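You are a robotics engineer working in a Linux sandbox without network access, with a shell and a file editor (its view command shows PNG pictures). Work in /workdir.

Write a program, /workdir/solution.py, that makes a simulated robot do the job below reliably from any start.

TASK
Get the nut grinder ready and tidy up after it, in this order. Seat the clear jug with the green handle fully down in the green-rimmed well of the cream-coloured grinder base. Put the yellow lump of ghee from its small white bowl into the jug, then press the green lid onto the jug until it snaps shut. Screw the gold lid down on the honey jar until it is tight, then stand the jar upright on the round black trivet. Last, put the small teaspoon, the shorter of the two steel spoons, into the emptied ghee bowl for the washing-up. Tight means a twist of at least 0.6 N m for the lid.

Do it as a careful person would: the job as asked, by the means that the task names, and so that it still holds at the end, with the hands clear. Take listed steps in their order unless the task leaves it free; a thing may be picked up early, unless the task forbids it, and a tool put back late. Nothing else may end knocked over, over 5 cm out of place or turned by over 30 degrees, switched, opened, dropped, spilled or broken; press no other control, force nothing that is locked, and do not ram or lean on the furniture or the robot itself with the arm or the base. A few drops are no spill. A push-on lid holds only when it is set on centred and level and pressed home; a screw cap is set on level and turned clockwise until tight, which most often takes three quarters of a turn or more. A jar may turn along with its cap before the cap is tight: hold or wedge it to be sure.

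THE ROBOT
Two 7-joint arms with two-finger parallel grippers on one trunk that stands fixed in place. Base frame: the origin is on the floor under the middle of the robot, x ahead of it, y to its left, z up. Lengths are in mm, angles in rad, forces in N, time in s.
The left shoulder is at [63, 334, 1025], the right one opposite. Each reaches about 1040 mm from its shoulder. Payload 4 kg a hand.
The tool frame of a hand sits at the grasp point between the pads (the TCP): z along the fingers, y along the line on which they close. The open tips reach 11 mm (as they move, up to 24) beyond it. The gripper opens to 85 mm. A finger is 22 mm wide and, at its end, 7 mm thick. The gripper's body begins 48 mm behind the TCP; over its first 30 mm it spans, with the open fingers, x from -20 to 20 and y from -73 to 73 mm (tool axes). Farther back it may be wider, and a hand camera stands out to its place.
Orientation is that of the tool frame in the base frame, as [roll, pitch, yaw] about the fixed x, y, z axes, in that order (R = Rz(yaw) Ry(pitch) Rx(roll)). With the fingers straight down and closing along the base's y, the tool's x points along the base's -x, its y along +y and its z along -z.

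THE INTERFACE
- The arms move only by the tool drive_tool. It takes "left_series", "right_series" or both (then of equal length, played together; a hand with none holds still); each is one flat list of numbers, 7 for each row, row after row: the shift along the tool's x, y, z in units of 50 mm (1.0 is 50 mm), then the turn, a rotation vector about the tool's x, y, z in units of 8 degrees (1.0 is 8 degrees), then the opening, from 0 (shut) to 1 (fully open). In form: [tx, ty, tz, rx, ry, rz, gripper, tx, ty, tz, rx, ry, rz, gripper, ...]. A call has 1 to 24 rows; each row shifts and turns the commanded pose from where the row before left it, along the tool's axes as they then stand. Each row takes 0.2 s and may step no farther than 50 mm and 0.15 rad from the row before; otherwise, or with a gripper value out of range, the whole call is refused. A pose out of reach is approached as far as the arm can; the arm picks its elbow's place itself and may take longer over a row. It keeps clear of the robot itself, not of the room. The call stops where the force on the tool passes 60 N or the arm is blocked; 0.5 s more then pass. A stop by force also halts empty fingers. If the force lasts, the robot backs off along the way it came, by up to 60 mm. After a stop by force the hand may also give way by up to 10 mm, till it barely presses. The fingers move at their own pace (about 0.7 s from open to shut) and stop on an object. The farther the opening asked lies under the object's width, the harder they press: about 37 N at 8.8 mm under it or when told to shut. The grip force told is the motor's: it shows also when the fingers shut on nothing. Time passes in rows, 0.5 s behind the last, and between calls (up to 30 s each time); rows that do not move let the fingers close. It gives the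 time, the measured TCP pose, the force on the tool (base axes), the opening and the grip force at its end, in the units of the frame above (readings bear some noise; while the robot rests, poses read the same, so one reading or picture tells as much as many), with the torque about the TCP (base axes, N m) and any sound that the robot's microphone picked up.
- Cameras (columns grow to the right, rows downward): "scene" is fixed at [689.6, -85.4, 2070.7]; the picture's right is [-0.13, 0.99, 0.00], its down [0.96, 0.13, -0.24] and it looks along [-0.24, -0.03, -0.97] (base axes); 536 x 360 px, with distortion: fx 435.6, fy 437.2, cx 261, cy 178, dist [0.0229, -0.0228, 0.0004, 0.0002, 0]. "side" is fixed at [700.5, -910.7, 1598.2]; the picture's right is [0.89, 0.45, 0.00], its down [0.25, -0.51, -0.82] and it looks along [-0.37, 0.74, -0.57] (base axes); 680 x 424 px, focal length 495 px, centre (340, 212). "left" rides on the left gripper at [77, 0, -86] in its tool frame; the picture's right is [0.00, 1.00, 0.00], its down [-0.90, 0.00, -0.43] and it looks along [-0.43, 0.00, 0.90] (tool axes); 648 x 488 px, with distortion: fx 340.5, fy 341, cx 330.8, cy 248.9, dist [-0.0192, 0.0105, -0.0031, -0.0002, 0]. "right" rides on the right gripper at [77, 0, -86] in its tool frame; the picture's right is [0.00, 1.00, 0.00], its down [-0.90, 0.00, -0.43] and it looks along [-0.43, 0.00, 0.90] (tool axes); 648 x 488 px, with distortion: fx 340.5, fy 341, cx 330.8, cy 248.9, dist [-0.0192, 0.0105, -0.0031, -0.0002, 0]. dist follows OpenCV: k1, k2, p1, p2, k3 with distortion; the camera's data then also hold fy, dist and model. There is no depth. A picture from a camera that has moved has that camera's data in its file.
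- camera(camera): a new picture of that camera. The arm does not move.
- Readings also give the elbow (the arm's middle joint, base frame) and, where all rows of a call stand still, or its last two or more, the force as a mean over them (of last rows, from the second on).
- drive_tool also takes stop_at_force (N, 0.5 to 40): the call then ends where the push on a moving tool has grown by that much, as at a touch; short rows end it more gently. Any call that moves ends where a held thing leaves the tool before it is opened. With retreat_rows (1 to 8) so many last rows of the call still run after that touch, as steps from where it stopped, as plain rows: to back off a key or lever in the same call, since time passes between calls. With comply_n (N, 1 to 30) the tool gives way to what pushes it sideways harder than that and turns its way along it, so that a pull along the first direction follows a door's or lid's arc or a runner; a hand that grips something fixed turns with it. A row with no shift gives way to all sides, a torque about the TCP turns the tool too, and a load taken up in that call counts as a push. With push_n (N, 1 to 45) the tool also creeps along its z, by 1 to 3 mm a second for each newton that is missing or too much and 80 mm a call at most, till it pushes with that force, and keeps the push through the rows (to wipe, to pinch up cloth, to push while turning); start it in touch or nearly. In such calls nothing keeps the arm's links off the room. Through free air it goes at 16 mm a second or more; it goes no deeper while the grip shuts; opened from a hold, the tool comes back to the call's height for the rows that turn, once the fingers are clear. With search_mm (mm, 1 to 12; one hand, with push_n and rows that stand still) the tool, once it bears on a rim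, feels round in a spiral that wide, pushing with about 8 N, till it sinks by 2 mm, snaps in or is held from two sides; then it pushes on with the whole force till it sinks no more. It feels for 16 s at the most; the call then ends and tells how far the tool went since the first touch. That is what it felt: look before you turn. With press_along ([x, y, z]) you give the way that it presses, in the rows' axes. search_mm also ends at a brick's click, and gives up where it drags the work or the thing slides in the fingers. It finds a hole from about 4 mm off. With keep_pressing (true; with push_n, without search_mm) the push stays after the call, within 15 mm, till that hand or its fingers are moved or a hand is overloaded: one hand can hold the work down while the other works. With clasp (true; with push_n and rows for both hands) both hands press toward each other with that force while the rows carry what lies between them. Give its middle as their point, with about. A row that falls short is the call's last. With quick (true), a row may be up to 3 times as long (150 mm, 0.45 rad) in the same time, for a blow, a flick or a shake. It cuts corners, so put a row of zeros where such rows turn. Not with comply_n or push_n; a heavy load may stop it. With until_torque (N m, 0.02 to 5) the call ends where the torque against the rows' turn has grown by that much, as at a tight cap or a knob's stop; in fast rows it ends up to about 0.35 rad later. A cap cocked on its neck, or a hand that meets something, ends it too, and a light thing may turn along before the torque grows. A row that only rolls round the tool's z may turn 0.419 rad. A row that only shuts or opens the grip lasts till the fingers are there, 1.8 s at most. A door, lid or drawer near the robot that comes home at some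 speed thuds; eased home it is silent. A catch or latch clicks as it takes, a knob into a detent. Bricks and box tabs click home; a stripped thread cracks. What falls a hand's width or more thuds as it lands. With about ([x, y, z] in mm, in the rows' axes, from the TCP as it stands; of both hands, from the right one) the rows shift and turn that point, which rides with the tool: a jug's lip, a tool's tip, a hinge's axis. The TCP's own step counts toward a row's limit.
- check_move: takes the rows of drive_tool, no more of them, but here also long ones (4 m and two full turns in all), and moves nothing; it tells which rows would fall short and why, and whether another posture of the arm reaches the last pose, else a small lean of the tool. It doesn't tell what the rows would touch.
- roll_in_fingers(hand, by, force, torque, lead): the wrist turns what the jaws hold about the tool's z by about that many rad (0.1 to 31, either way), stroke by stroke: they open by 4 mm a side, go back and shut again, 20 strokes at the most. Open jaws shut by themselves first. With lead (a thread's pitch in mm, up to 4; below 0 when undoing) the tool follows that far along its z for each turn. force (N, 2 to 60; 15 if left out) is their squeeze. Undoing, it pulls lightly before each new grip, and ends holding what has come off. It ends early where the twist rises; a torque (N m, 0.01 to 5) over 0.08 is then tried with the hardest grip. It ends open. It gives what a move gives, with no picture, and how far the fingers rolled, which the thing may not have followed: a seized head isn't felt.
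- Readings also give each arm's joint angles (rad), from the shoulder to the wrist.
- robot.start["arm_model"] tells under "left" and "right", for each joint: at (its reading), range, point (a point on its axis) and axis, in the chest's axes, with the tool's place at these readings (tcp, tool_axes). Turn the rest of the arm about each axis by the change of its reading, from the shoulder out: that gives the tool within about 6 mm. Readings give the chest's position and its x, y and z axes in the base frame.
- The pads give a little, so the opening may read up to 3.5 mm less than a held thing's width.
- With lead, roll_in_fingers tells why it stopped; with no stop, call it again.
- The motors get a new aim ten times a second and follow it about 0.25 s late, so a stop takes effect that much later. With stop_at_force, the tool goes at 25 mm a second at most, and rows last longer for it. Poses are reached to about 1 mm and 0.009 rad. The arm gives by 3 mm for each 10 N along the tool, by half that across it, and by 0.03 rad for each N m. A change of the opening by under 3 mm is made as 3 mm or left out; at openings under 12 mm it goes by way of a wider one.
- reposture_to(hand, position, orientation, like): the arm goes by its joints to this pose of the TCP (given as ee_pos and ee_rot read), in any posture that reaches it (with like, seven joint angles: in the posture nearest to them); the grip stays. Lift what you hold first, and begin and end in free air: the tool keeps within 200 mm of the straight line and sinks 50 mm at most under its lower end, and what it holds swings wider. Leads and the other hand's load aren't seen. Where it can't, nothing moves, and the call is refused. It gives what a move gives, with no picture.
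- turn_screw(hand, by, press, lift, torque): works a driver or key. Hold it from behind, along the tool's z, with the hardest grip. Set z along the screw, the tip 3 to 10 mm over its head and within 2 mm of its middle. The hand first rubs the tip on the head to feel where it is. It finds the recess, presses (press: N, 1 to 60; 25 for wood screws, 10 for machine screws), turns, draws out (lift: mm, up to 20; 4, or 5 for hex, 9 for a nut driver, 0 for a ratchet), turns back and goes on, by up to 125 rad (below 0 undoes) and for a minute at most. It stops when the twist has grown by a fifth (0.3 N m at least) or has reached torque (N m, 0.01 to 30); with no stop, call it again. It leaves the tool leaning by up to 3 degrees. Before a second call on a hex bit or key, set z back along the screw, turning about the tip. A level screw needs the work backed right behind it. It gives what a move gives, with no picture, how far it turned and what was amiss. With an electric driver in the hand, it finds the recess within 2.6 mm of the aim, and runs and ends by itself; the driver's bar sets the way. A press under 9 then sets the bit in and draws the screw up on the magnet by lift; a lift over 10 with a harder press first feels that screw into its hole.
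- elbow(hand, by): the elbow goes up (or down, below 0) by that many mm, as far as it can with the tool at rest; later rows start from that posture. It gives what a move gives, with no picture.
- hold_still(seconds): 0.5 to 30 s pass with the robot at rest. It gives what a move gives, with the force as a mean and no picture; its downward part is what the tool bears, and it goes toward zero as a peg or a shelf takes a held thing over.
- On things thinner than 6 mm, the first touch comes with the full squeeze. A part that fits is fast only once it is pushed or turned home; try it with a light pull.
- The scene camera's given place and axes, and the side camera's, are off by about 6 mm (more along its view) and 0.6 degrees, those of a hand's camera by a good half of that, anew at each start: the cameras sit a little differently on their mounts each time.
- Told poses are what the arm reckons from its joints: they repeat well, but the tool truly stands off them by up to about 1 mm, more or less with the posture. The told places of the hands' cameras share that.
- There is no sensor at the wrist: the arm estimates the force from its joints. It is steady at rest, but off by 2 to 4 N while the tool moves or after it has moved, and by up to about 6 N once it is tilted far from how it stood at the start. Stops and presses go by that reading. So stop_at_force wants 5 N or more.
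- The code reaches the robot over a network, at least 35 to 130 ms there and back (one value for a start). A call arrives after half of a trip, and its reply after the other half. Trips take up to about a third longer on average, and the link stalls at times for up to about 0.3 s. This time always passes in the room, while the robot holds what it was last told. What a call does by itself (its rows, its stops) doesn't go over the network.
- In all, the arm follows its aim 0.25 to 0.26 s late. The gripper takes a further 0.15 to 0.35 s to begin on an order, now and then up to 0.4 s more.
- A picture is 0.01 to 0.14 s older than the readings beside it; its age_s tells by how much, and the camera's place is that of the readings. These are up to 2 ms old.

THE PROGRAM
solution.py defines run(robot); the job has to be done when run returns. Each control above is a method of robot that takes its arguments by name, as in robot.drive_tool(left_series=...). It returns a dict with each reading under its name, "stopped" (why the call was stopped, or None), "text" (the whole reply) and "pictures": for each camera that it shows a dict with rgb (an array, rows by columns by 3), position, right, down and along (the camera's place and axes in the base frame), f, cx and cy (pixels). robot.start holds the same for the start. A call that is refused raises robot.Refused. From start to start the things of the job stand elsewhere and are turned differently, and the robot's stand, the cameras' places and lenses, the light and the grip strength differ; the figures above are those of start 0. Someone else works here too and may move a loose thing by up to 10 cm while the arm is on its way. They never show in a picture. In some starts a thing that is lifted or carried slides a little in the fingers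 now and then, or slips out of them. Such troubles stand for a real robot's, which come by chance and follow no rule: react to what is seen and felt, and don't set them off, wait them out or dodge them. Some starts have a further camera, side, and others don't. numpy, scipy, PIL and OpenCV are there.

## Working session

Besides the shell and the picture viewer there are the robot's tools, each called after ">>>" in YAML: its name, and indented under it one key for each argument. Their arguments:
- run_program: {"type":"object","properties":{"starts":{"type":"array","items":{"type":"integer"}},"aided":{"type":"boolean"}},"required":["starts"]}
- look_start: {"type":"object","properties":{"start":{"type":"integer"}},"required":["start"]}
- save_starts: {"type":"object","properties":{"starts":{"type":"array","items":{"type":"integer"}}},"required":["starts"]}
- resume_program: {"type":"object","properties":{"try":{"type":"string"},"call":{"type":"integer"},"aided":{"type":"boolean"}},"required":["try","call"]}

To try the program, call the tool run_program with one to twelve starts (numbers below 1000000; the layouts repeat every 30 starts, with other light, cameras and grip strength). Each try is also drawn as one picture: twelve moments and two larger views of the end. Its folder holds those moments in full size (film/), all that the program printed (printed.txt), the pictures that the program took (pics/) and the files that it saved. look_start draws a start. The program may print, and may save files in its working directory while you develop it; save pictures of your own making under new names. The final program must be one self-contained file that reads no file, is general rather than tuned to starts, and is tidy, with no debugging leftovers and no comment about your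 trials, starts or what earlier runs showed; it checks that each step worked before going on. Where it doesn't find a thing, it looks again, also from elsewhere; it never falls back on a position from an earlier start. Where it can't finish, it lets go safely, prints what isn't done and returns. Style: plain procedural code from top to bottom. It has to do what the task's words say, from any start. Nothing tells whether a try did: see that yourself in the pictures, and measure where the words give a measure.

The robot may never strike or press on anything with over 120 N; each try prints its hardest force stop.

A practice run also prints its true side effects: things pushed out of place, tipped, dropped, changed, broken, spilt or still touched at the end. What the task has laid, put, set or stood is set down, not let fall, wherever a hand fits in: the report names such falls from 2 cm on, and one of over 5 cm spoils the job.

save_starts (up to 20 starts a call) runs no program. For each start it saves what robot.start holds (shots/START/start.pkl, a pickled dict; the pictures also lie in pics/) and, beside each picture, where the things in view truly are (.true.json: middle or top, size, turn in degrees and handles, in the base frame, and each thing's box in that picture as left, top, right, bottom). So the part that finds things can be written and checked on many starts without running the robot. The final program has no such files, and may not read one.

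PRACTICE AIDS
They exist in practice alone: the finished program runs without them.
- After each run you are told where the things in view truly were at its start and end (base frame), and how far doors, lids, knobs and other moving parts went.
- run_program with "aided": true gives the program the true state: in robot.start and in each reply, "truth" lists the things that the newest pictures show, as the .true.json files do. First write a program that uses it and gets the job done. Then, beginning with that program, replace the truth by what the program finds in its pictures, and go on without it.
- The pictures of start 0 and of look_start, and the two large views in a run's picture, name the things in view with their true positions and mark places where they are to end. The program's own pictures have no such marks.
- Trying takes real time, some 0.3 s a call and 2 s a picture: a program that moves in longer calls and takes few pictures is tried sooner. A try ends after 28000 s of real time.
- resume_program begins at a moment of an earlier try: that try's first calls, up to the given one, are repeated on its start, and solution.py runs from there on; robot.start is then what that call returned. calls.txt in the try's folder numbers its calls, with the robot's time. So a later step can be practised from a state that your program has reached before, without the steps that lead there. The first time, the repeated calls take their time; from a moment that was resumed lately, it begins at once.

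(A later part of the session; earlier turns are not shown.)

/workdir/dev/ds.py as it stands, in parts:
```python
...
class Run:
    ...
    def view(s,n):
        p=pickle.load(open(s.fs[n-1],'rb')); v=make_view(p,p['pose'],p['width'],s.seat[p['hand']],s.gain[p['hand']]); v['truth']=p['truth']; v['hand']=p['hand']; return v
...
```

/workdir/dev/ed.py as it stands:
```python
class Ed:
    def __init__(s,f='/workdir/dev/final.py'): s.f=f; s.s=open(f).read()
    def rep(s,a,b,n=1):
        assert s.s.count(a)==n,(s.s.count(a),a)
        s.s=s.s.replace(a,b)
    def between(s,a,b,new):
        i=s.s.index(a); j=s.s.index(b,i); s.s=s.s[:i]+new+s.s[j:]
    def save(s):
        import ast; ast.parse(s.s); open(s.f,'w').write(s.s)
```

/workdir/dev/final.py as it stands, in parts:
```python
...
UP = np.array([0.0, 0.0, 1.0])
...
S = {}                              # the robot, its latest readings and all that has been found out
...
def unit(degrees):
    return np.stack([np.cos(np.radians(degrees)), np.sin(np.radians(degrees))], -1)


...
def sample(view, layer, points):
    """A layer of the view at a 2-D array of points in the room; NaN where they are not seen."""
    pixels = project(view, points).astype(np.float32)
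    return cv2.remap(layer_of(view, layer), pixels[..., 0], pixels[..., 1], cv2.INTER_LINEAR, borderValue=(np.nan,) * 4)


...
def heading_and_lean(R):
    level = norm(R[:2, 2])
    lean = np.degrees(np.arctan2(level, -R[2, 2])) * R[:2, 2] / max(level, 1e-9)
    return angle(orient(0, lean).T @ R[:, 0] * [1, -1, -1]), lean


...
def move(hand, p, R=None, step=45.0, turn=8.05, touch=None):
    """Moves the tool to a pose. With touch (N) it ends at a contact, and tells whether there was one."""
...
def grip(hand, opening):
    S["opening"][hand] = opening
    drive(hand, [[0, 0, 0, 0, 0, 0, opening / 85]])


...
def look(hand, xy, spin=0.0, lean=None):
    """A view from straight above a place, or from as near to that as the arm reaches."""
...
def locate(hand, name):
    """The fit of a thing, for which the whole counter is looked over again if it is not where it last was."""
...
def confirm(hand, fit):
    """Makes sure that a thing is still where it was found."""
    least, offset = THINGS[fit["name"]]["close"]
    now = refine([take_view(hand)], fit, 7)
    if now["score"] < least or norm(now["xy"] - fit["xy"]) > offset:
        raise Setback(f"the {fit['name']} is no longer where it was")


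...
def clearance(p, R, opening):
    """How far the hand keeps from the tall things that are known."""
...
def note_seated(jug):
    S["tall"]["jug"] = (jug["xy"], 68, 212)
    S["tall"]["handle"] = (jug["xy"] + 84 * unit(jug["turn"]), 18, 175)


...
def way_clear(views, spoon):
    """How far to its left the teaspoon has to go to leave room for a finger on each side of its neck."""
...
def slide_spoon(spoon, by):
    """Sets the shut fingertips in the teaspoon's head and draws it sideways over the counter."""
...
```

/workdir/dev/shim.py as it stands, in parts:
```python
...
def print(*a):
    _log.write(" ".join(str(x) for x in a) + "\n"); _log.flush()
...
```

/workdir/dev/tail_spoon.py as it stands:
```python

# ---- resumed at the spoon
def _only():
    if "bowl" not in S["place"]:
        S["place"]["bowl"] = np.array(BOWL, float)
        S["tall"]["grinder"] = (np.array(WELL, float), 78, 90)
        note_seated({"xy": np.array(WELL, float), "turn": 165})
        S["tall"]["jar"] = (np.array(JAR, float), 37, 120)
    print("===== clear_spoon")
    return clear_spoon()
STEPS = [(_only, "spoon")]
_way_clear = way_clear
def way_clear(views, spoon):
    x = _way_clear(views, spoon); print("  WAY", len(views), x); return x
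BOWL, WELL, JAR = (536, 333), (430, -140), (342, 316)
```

```bash
cd /workdir; awk '/===== clear_spoon/{p=1} p' runs/054_start5027/log.txt | sed 's/ J\[[^]]*\]//' | cut -c1-190
```

```text
===== clear_spoon
622.1 l n13 [492.6, 332.0, 1172.7] F[-2.5, 1.2, 0.8] w84.8 f0.1 tw0.10 
  FIT look #13 bowl [535.4 332.7] foot 0 turn 0 score 1.91 err [-0.6 -0.3]
  AREA streaked 0
625.0 l n6 [350.0, 460.5, 1200.1] F[-0.3, -0.3, 0.5] w84.8 f0.0 tw0.04 
  PLACES teaspoon err [2, 776, 529, 511]
646.9 r n9 [575.0, -145.8, 1172.6] F[-0.4, 1.6, -0.9] w85.2 f0.0 tw0.03 
  FIT look #14 teaspoon [ 615.  -130.1] foot 0 turn 84 score 1.24 err [0.  1.9]
  WAY 1 25
651.3 r n3 [562.1, -236.0, 1172.3] F[-0.5, 3.6, -0.1] w85.2 f0.1 tw-0.08 
  WAY 2 25
657.1 r n22 [619.6, -84.3, 1165.2] F[-1.0, 2.2, -0.3] w0.0 f25.2 tw-0.06 
664.9 r n10 [619.6, -84.5, 983.5] F[-1.4, 0.1, 0.7] w0.0 f24.7 tw-0.02 
  FIT close #16 teaspoon [ 615.5 -126.1] foot 0 turn 81 score 0.83 err [0.5 5.9]
669.9 r n22 [620.3, -84.4, 932.0] F[-0.1, 1.1, 1.8] w0.0 f23.5 tw0.07 ['stopped in row 21 (right hand): the force on the tool changed by as much as was asked; the commanded pose now ']
672.3 r n9 [596.3, -82.5, 931.4] F[2.8, -0.9, 5.7] w0.0 f24.1 tw0.06 
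673.4 r n3 [595.3, -81.9, 958.0] F[-1.7, 0.5, -1.1] w0.0 f25.2 tw-0.06 
===== clear_spoon
675.0 r n5 [596.3, -82.2, 1161.9] F[-0.3, 0.5, -0.6] w0.0 f24.7 tw-0.09 
675.8 r n1 [596.6, -81.6, 1165.1] F[-0.5, 2.0, -0.3] w0.0 f24.9 tw-0.05 
682.1 r n26 [349.9, -460.1, 1200.2] F[-0.8, 2.9, -1.2] w0.0 f24.2 tw-0.14 
684.8 l n6 [491.5, 332.3, 1173.3] F[-2.1, 1.6, 0.3] w84.8 f0.1 tw-0.02 
  FIT look #17 bowl [535.4 332.6] foot 0 turn 0 score 1.91 err [-0.6 -0.4]
  AREA streaked 0
687.6 l n6 [350.6, 460.1, 1199.4] F[-0.2, 0.5, 1.7] w84.8 f0.0 tw-0.20 
690.1 r n9 [574.9, -144.0, 1172.8] F[-0.7, 3.1, 0.4] w85.2 f0.0 tw-0.16 
  FIT look #18 teaspoon [ 590.4 -128.7] foot 0 turn 85 score 1.37 err [0.4 1.3]
693.4 r n1 [550.0, -143.5, 1173.2] F[-0.2, 0.8, -1.8] w85.2 f0.0 tw-0.06 
  FIT look #19 teaspoon [ 590.2 -128.6] foot 0 turn 85 score 1.29 err [0.2 1.4]
  WAY 1 0
699.6 r n17 [591.2, -123.7, 1164.2] F[0.0, 0.3, -1.1] w28.4 f0.0 tw0.10 
707.6 r n10 [590.9, -123.9, 980.1] F[-1.6, 1.3, -0.2] w28.4 f0.1 tw0.05 
  FIT close #20 teaspoon [ 590.2 -129.8] foot 0 turn 84 score 1.10 err [0.2 0.2]
710.6 r n11 [591.2, -123.9, 925.2] F[-1.7, 1.2, 0.2] w28.4 f0.0 tw0.12 
  FIT close #21 teaspoon [ 590.7 -128.2] foot 0 turn 83 score 1.08 err [0.7 1.8]
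712.3 r n1 [591.3, -123.8, 925.4] F[-1.2, 2.7, 1.9] w6.0 f31.6 tw0.07 
713.6 r n3 [590.8, -123.9, 955.1] F[0.0, 1.1, -1.0] w6.0 f32.2 tw-0.05 
715.7 r n7 [590.9, -124.0, 1164.8] F[-1.0, 0.2, -0.1] w6.0 f31.8 tw0.10 
721.0 r n23 [505.6, 291.2, 1165.3] F[-1.6, 2.3, -0.8] w6.0 f31.8 tw-0.07 
723.4 r n9 [552.3, 356.2, 1026.3] F[-1.2, 0.8, -2.2] w6.0 f32.0 tw-0.05 
727.1 l n15 [433.7, 509.0, 1165.4] F[-2.4, 0.3, 1.2] w84.8 f0.1 tw-0.12 
  FIT close #22 bowl [535.2 332.7] foot 0 turn 0 score 1.59 err [-0.8 -0.3]
728.0 r n1 [552.2, 355.6, 1025.4] F[-0.7, 2.5, -1.0] w6.0 f32.1 tw-0.14 
729.7 r n6 [552.7, 355.8, 974.7] F[-1.7, 2.1, -2.4] w6.0 f31.7 tw-0.13 
733.5 r n23 [552.3, 355.7, 952.0] F[-3.1, 2.1, -1.1] w2.7 f28.8 tw-0.07 ['stopped in row 16 (right hand): the force on the tool changed by as much as was asked; the commanded pose now ']
734.7 r n1 [552.4, 355.8, 952.3] F[-1.6, 2.4, -2.5] w24.8 f0.2 tw-0.02 
736.6 r n3 [531.8, 328.5, 1002.0] F[-1.7, 2.1, -1.1] w24.8 f0.0 tw-0.07 
===== clear_spoon
737.9 r n4 [532.7, 327.9, 1164.6] F[-1.9, 2.1, -0.3] w24.8 f0.1 tw-0.14 
742.4 r n18 [348.3, -459.3, 1198.9] F[-1.8, 1.6, -0.3] w24.8 f0.0 tw-0.06 
745.4 l n12 [493.0, 332.5, 1173.1] F[-1.9, 2.0, 0.5] w84.8 f0.2 tw0.10 
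  FIT look #23 bowl [535.  336.3] foot 0 turn 0 score 1.91 err [ 0.  -0.7]
  AREA streaked 814
747.4 l n6 [348.9, 459.6, 1200.5] F[-0.4, 0.8, -0.1] w84.8 f0.2 tw-0.11 
All done.
```

```bash
cd /workdir/dev; python - <<'E'
from ed import Ed
e=Ed()
e.rep('''spoon["turn"] - 90, 0), 0)
    S["opening"]["right"] = 0
''','''spoon["turn"] - 90, 0), 0)
    S["opening"]["right"] = 58
''')
e.rep('''    confirm("right", spoon)
    if not move("right", p - 10 * UP, step=3''','''    confirm("right", spoon)
    grip("right", 0)
    if not move("right", p - 10 * UP, step=3''')
e.save()
E
cat > tail_push.py <<'E'
_only0 = _only
def _only():
    if "pushed" not in D:
        D["pushed"] = 1
        S["tall"]["grinder"] = (np.array(WELL, float), 78, 90)
        note_seated({"xy": np.array(WELL, float), "turn": 165})
        slide_spoon(locate("right", "teaspoon"), PUSH)
    return _only0()
STEPS = [(_only, "spoon")]
_fa = fingertips_at
def fingertips_at(spot, heading, cost):
    return _fa(spot, heading, -100 if cost and FARGRIP else cost)
_bg = best_grasp
def best_grasp(o, w):
    r = _bg(o, w); print("  GRASP", r[0], heading_and_lean(r[1]), clearance(r[0], r[1], w)); return r
PUSH, FARGRIP = 73, True
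E
cd ..; cat dev/final.py dev/shim.py dev/tail_spoon.py dev/tail_push.py > solution.py
```

```text
(no output)
```

>>> resume_program:
  try: "047_start5027"
  call: 323
  aided: true

```text
start 5027: the program ran to its end; ended at 786 s after 88 calls; force stops 0; side effects: none; picture: runs/055_start5027/film.png
truly, at the start (base frame, mm): grinder jug middle [520.0, -328.0, 955.0], turned 90.0 degrees; grinder well top [430.0, -140.0, 973.0], turned 90.0 degrees; ghee lump middle [534.0, 335.0, 919.0]; honey jar middle [424.0, 48.0, 948.0], turned -6.0 degrees; trivet middle [341.0, 319.0, 909.0], turned -106.0 degrees; teaspoon middle [580.0, -180.0, 907.0], turned 90.0 degrees; ghee bowl middle [535.0, 335.0, 925.0], turned 90.0 degrees; nut grinder plug middle [337.0, -330.0, 978.0], turned 90.0 degrees; nut grinder middle [443.0, -140.0, 944.0], turned 90.0 degrees; lid middle [410.0, 160.0, 907.0], turned 90.0 degrees; nut grinder cord middle [372.0, -278.0, 910.0]; pulse key middle [519.0, -140.0, 931.0], slid to -0.0 (shut 0.0, open 2.0); pumpkin seed bowl middle [540.0, 219.0, 925.0], turned 90.0 degrees; cashew bowl middle [596.0, 118.0, 925.0], turned 90.0 degrees; grinder lid middle [570.0, -20.0, 918.0], turned 90.0 degrees; date middle [624.0, 229.0, 947.0], turned 87.0 degrees
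truly, at the end (base frame, mm): grinder jug middle [408.0, -136.0, 1029.0], turned 166.0 degrees; honey jar middle [342.0, 316.0, 966.0], turned -11.0 degrees; trivet middle [341.0, 319.0, 909.0], turned -106.0 degrees; teaspoon middle [563.0, 364.0, 942.0], turned -118.0 degrees; ghee bowl middle [536.0, 333.0, 925.0], turned 93.0 degrees; lid middle [342.0, 316.0, 1011.0], turned 71.0 degrees; nut grinder plug middle [337.0, -330.0, 978.0], turned 90.0 degrees; side plate middle [430.0, -550.0, 910.0], turned 90.0 degrees; nut grinder cord middle [372.0, -278.0, 910.0]; grinder lid middle [429.0, -142.0, 1093.0], turned 87.0 degrees; wooden spatula middle [590.0, 545.0, 906.0], turned 178.0 degrees; cardamom bowl middle [636.0, 392.0, 925.0], turned 90.0 degrees; pumpkin seed bowl middle [540.0, 219.0, 925.0], turned 90.0 degrees; date middle [607.0, 263.0, 941.0], turned 90.0 degrees; date middle [629.0, 297.0, 937.0], turned 35.0 degrees; nut grinder middle [443.0, -140.0, 944.0], turned 90.0 degrees
truly, parts that move: pulse key slides from 0 (shut) to 2 (open) mm: -0 at the start, -0 to -0 on the way, -0 at the end; kitchen scale tare button slides from 0 (shut) to 2 (open) mm: -0 at the start, -0 to -0 on the way, -0 at the end
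```

```bash
cd /workdir; d=$(ls -d runs/* | tail -1); echo $d; awk '/PLACES teaspoon/{p=1} p' $d/log.txt | sed 's/ J\[[^]]*\]//' | cut -c1-150
```

```text
runs/055_start5027
  PLACES teaspoon err [2, 535, 243]
641.4 r n9 [574.9, -145.9, 1172.5] F[-0.1, 1.3, -0.3] w85.2 f0.0 tw-0.07 
  FIT look #13 teaspoon [ 614.9 -130.4] foot 0 turn 84 score 1.21 err [-0.1  1.6]
  GRASP [619.7 -84.6 929. ] (np.float64(174.0), array([0., 0.])) 28.101915907603768
649.1 r n21 [619.7, -84.6, 1165.3] F[-3.4, 1.0, -0.7] w58.5 f0.0 tw-0.10 
656.9 r n10 [619.0, -84.1, 983.3] F[-0.3, 0.5, -0.6] w58.0 f0.0 tw-0.03 
  FIT close #14 teaspoon [ 614.3 -128.3] foot 0 turn 81 score 0.77 err [-0.7  3.7]
658.7 r n1 [619.1, -84.1, 983.8] F[0.4, 1.2, 0.2] w0.0 f26.3 tw0.01 
663.4 r n22 [619.8, -84.6, 932.4] F[-1.6, 0.5, 1.8] w0.0 f24.0 tw0.07 ['stopped in row 21 (right hand): the force on the tool changed by as much as wa
669.5 r n25 [549.5, -76.7, 932.1] F[6.4, 3.0, 6.8] w0.0 f23.8 tw0.06 
670.7 r n3 [546.1, -76.7, 958.2] F[-1.1, 0.6, -0.8] w0.0 f27.0 tw-0.04 
===== clear_spoon
673.0 r n5 [540.8, -78.6, 1160.7] F[-0.8, 1.7, -1.1] w0.0 f26.1 tw0.06 
673.7 r n1 [549.6, -76.8, 1164.9] F[-1.5, 0.8, 0.9] w0.0 f26.8 tw0.07 
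679.9 r n25 [349.4, -460.0, 1200.2] F[0.3, 1.4, 0.8] w0.0 f26.5 tw-0.09 
682.4 l n6 [493.3, 334.3, 1172.5] F[-1.3, 1.2, 1.0] w84.8 f0.1 tw-0.05 
  FIT look #15 bowl [535.3 332.7] foot 0 turn 0 score 1.90 err [-0.7 -0.3]
  AREA streaked 0
684.5 l n6 [349.3, 461.6, 1200.0] F[-1.6, 0.7, 2.1] w84.8 f0.0 tw0.04 
687.6 r n9 [573.3, -146.0, 1173.9] F[-3.1, 1.0, -0.6] w84.8 f0.0 tw-0.27 
  FIT look #16 teaspoon [ 544.5 -122.9] foot 0 turn 86 score 1.30 err [0.5 1.1]
691.6 r n2 [503.8, -139.1, 1173.4] F[0.0, 2.2, 0.1] w84.8 f0.2 tw-0.05 
  FIT look #17 teaspoon [ 543.7 -122.8] foot 0 turn 85 score 1.24 err [-0.3  1.2]
  WAY 1 -30
695.1 r n3 [492.7, -231.9, 1173.0] F[-3.5, 1.1, 0.1] w84.8 f0.1 tw-0.16 
  WAY 2 -30
  GRASP [547.7 -77.  929. ] (np.float64(-5.0), array([0., 0.])) 12.422169920126208
696.9 r n5 [547.2, -76.1, 1165.3] F[-1.4, 0.6, -0.2] w58.0 f0.1 tw-0.12 
704.7 r n10 [548.1, -76.5, 984.0] F[-0.9, 0.7, 1.4] w58.0 f0.0 tw-0.10 
  FIT close #19 teaspoon [ 544.9 -123.9] foot 0 turn 88 score 1.02 err [0.9 0.1]
706.6 r n1 [548.0, -76.4, 984.5] F[-1.0, 0.6, 1.4] w0.0 f27.3 tw-0.10 
711.2 r n22 [548.5, -76.2, 931.7] F[1.6, 0.4, 0.6] w0.0 f27.3 tw0.00 ['stopped in row 20 (right hand): the force on the tool changed by as much as was
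713.8 r n10 [577.2, -78.1, 930.6] F[-2.3, 2.0, 6.8] w0.0 f24.6 tw-0.12 
714.9 r n3 [577.6, -78.5, 957.0] F[-1.2, 1.2, -0.6] w0.0 f26.8 tw-0.15 
===== clear_spoon
716.5 r n5 [578.1, -79.1, 1161.6] F[-0.9, 0.5, -0.1] w0.0 f26.9 tw-0.10 
717.2 r n1 [576.6, -77.4, 1165.2] F[-1.1, 0.4, -0.6] w0.0 f27.8 tw-0.12 
720.0 r n10 [348.6, -459.7, 1200.6] F[-0.7, 0.2, -1.3] w0.0 f27.4 tw-0.14 
721.7 l n6 [492.5, 332.0, 1172.2] F[-3.0, 2.0, 1.2] w84.8 f0.1 tw0.03 
  FIT look #20 bowl [535.6 332.2] foot 0 turn 0 score 1.91 err [-0.4 -0.8]
  AREA streaked 1
724.5 l n6 [351.4, 459.4, 1198.9] F[-2.2, 0.7, -0.1] w84.8 f0.0 tw-0.12 
727.6 r n9 [504.8, -140.3, 1172.0] F[-1.6, 1.5, -0.7] w85.2 f0.1 tw-0.12 
  FIT look #21 teaspoon [ 568.5 -125.1] foot 0 turn 86 score 1.25 err [0.5 1.9]
730.8 r n1 [528.6, -141.1, 1173.1] F[-1.3, 2.9, 0.3] w85.2 f0.1 tw-0.18 
  FIT look #22 teaspoon [ 568.4 -125.4] foot 0 turn 86 score 1.33 err [0.4 1.6]
  WAY 1 0
  GRASP [ 566.7 -150.3  925.5] (np.float64(-94.00000000000001), array([0., 0.])) 13.099575657208177
737.1 r n17 [566.6, -151.0, 1164.1] F[-0.9, 2.2, -1.5] w28.4 f0.1 tw0.07 
745.8 r n10 [567.1, -150.1, 981.1] F[-0.5, 1.3, 1.6] w28.4 f0.0 tw0.08 
  FIT close #23 teaspoon [ 568.5 -126.7] foot 0 turn 85 score 1.11 err [0.5 0.3]
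749.1 r n12 [567.3, -150.4, 925.5] F[-0.3, 1.1, -0.4] w28.4 f0.1 tw0.17 
  FIT close #24 teaspoon [ 569.1 -124.7] foot 0 turn 85 score 0.90 err [1.1 2.3]
750.8 r n1 [567.3, -150.4, 925.7] F[-0.3, 1.1, -0.3] w8.0 f33.2 tw0.17 
752.0 r n3 [566.6, -150.8, 956.2] F[0.3, 1.3, -0.1] w8.0 f34.0 tw-0.08 
753.9 r n7 [566.7, -150.5, 1165.7] F[-1.7, 0.8, -1.5] w8.0 f33.7 tw0.03 
759.3 r n24 [517.9, 308.1, 1163.9] F[-2.7, 0.1, -0.8] w8.0 f33.6 tw-0.12 
761.4 r n8 [564.2, 372.4, 1043.8] F[-0.9, 3.0, -0.8] w8.0 f34.5 tw-0.03 
765.8 l n15 [433.9, 507.2, 1165.6] F[-1.7, 0.9, 0.7] w84.8 f0.0 tw-0.12 
  FIT close #25 bowl [535.  333.1] foot 0 turn 0 score 1.55 err [-1.   0.1]
766.7 r n1 [564.4, 372.9, 1043.4] F[-2.2, 0.3, -1.1] w8.0 f33.6 tw-0.13 
768.2 r n5 [564.2, 371.9, 994.2] F[-2.5, 0.8, -0.2] w8.0 f34.1 tw-0.18 
771.4 r n23 [564.7, 372.8, 975.4] F[-0.3, 1.6, 1.7] w2.7 f28.2 tw-0.09 ['stopped in row 13 (right hand): the force on the tool changed by as much as w
772.5 r n1 [564.5, 372.8, 975.2] F[-1.2, 2.0, -0.8] w24.8 f0.1 tw-0.10 
773.8 r n3 [543.8, 343.4, 1023.1] F[-1.0, 1.8, -2.0] w24.8 f0.0 tw-0.14 
===== clear_spoon
775.2 r n4 [543.0, 343.8, 1164.8] F[-2.2, 2.1, -1.1] w24.8 f0.0 tw-0.29 
779.7 r n19 [350.0, -460.2, 1202.0] F[-0.4, 1.8, -0.5] w24.8 f0.0 tw0.00 
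783.4 l n12 [492.6, 332.2, 1172.7] F[-0.1, 2.4, 0.9] w84.8 f0.0 tw0.10 
  FIT look #26 bowl [536.3 332.4] foot 0 turn 0 score 1.88 err [ 0.3 -0.6]
  AREA streaked 844
786.2 l n6 [350.5, 460.4, 1199.5] F[-0.4, 2.4, -0.3] w84.8 f0.2 tw-0.06 
All done.
```

```bash
cd /workdir/dev; python - <<'E'
from ed import Ed
e=Ed()
e.rep('''        for _ in range(8):
            try:
                if len(S["camera"])''','''        for _ in range(10):
            try:
                if len(S["camera"])''')
e.rep('''    by = way_clear(spoon["views"], spoon) and way_clear([*spoon["views"], look("right", spoon["xy"] - 100 * along)], spoon)
    if by:
''','''    by = way_clear(spoon["views"], spoon)
    if by:
        # A glare looks like a thing in the way, but does not stay put in a second view.
        by = way_clear([*spoon["views"], look("right", spoon["xy"] - 100 * along)], spoon)
    if by:
''')
e.rep('''    along = unit(spoon["turn"])
    # A glare looks like a thing in the way, but does not stay put in a second view.
''','''    along = unit(spoon["turn"])
''')
e.rep('''    light = np.all([~(sample(view, "white", points) + sample(view, "green", points) < 0.5) for view in views], 0)
''','''    bare = np.any([sample(view, "white", points) + sample(view, "green", points) < 0.5 for view in views], 0)
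''')
e.rep('np.uint8(light & (abs(y) > width + 4))','np.uint8(~bare & (abs(y) > width + 4))')
e.save()
E
sed -n '/^def fingertips_at/,/^    foot, axes = take/p' final.py; cp final.py final_v7.py; cd ..; cp dev/final.py solution.py; awk 'length>122' solution.py | wc -l
```

```text
def fingertips_at(spot, heading, cost):
    """Options for the right hand's pose with its fingertips at a spot, upright or leaning to any side."""
    options = []
    for lean in [np.zeros(2), *12 * unit(np.arange(0, 360, 45)), *24 * unit(np.arange(0, 360, 45))]:
        R = within_reach("right", spot + 80 * UP, orient(heading, lean))
        options.append((cost + 3 * norm(lean), spot - 23 * R[:, 2], R))
    return options


def way_clear(views, spoon):
    """How far to its left the teaspoon has to go to leave room for a finger on each side of its neck."""
    cells = grid(np.zeros(2), (72, 80), 1.5)
    points = at(spoon["xy"] + cells @ unit(spoon["turn"] + np.array([0, 90])), TABLE + 15)
    bare = np.any([sample(view, "white", points) + sample(view, "green", points) < 0.5 for view in views], 0)
    x, y = np.moveaxis(cells, -1, 0)
    width = np.interp(x, *SPOON.T)
    things = cv2.morphologyEx(np.uint8(~bare & (abs(y) > width + 4)), cv2.MORPH_OPEN, np.ones((3, 3))) > 0
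    needed = np.where(abs(x - 5) < 15, 30, width)
    spare = {by: np.min((abs(y) - by * np.sign(y) - needed)[things], initial=8) for by in range(-40, 41, 5)}
    return 0 if spare[0] > 0 else max(spare, key=lambda by: spare[by] - 0.1 * abs(by))


def slide_spoon(spoon, by):
    """Sets the shut fingertips in the teaspoon's head and draws it sideways over the counter."""
    head = at(spoon["xy"] + 46 * unit(spoon["turn"]), TABLE + 6)
    p, R = best_grasp(fingertips_at(head, spoon["turn"] + 90, 0) + fingertips_at(head, spoon["turn"] - 90, 0), 0)
    S["opening"]["right"] = 58
    if not travel("right", p + 55 * UP, R):
        raise Setback("something is in the way of the right hand")
    confirm("right", spoon)
    grip("right", 0)
    if not move("right", p - 10 * UP, step=3, touch=5) or pose("right")[0][2] > p[2] + 8:
        S["barred"].append((p, R))
        raise Setback("the fingertips did not get into the teaspoon's head")
    aside = S["aim"]["right"][0] + at(by * unit(spoon["turn"] + 90), 0)
    drive("right", rows_to("right", aside, R, 3, 8), push_n=6)
    S["aim"]["right"] = pose("right")
    shift("right", 30 * UP, step=10)


def clear_spoon():
    """Takes the teaspoon by its neck and lays it in the bowl, head first."""
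    bowl = locate("left", "bowl")
    if area_of(bowl["views"], "streaked", bowl["xy"], 45, 25) > 150:
        return True
    spoon = locate("right", "teaspoon")
    along = unit(spoon["turn"])
    by = way_clear(spoon["views"], spoon)
    if by:
        # A glare looks like a thing in the way, but does not stay put in a second view.
        by = way_clear([*spoon["views"], look("right", spoon["xy"] - 100 * along)], spoon)
    if by:
        slide_spoon(spoon, by)
        return False
    options = [option for far, cost in ((5, 0), (-25, 60))
               for option in fingertips_at(at(spoon["xy"] + far * along, TABLE + 2.5), spoon["turn"] + 180, cost)]
    reach_down("right", spoon, *best_grasp(options, 28), 28, slack=8)
    foot, axes = take("right", spoon, (1.5, 14))
2
```

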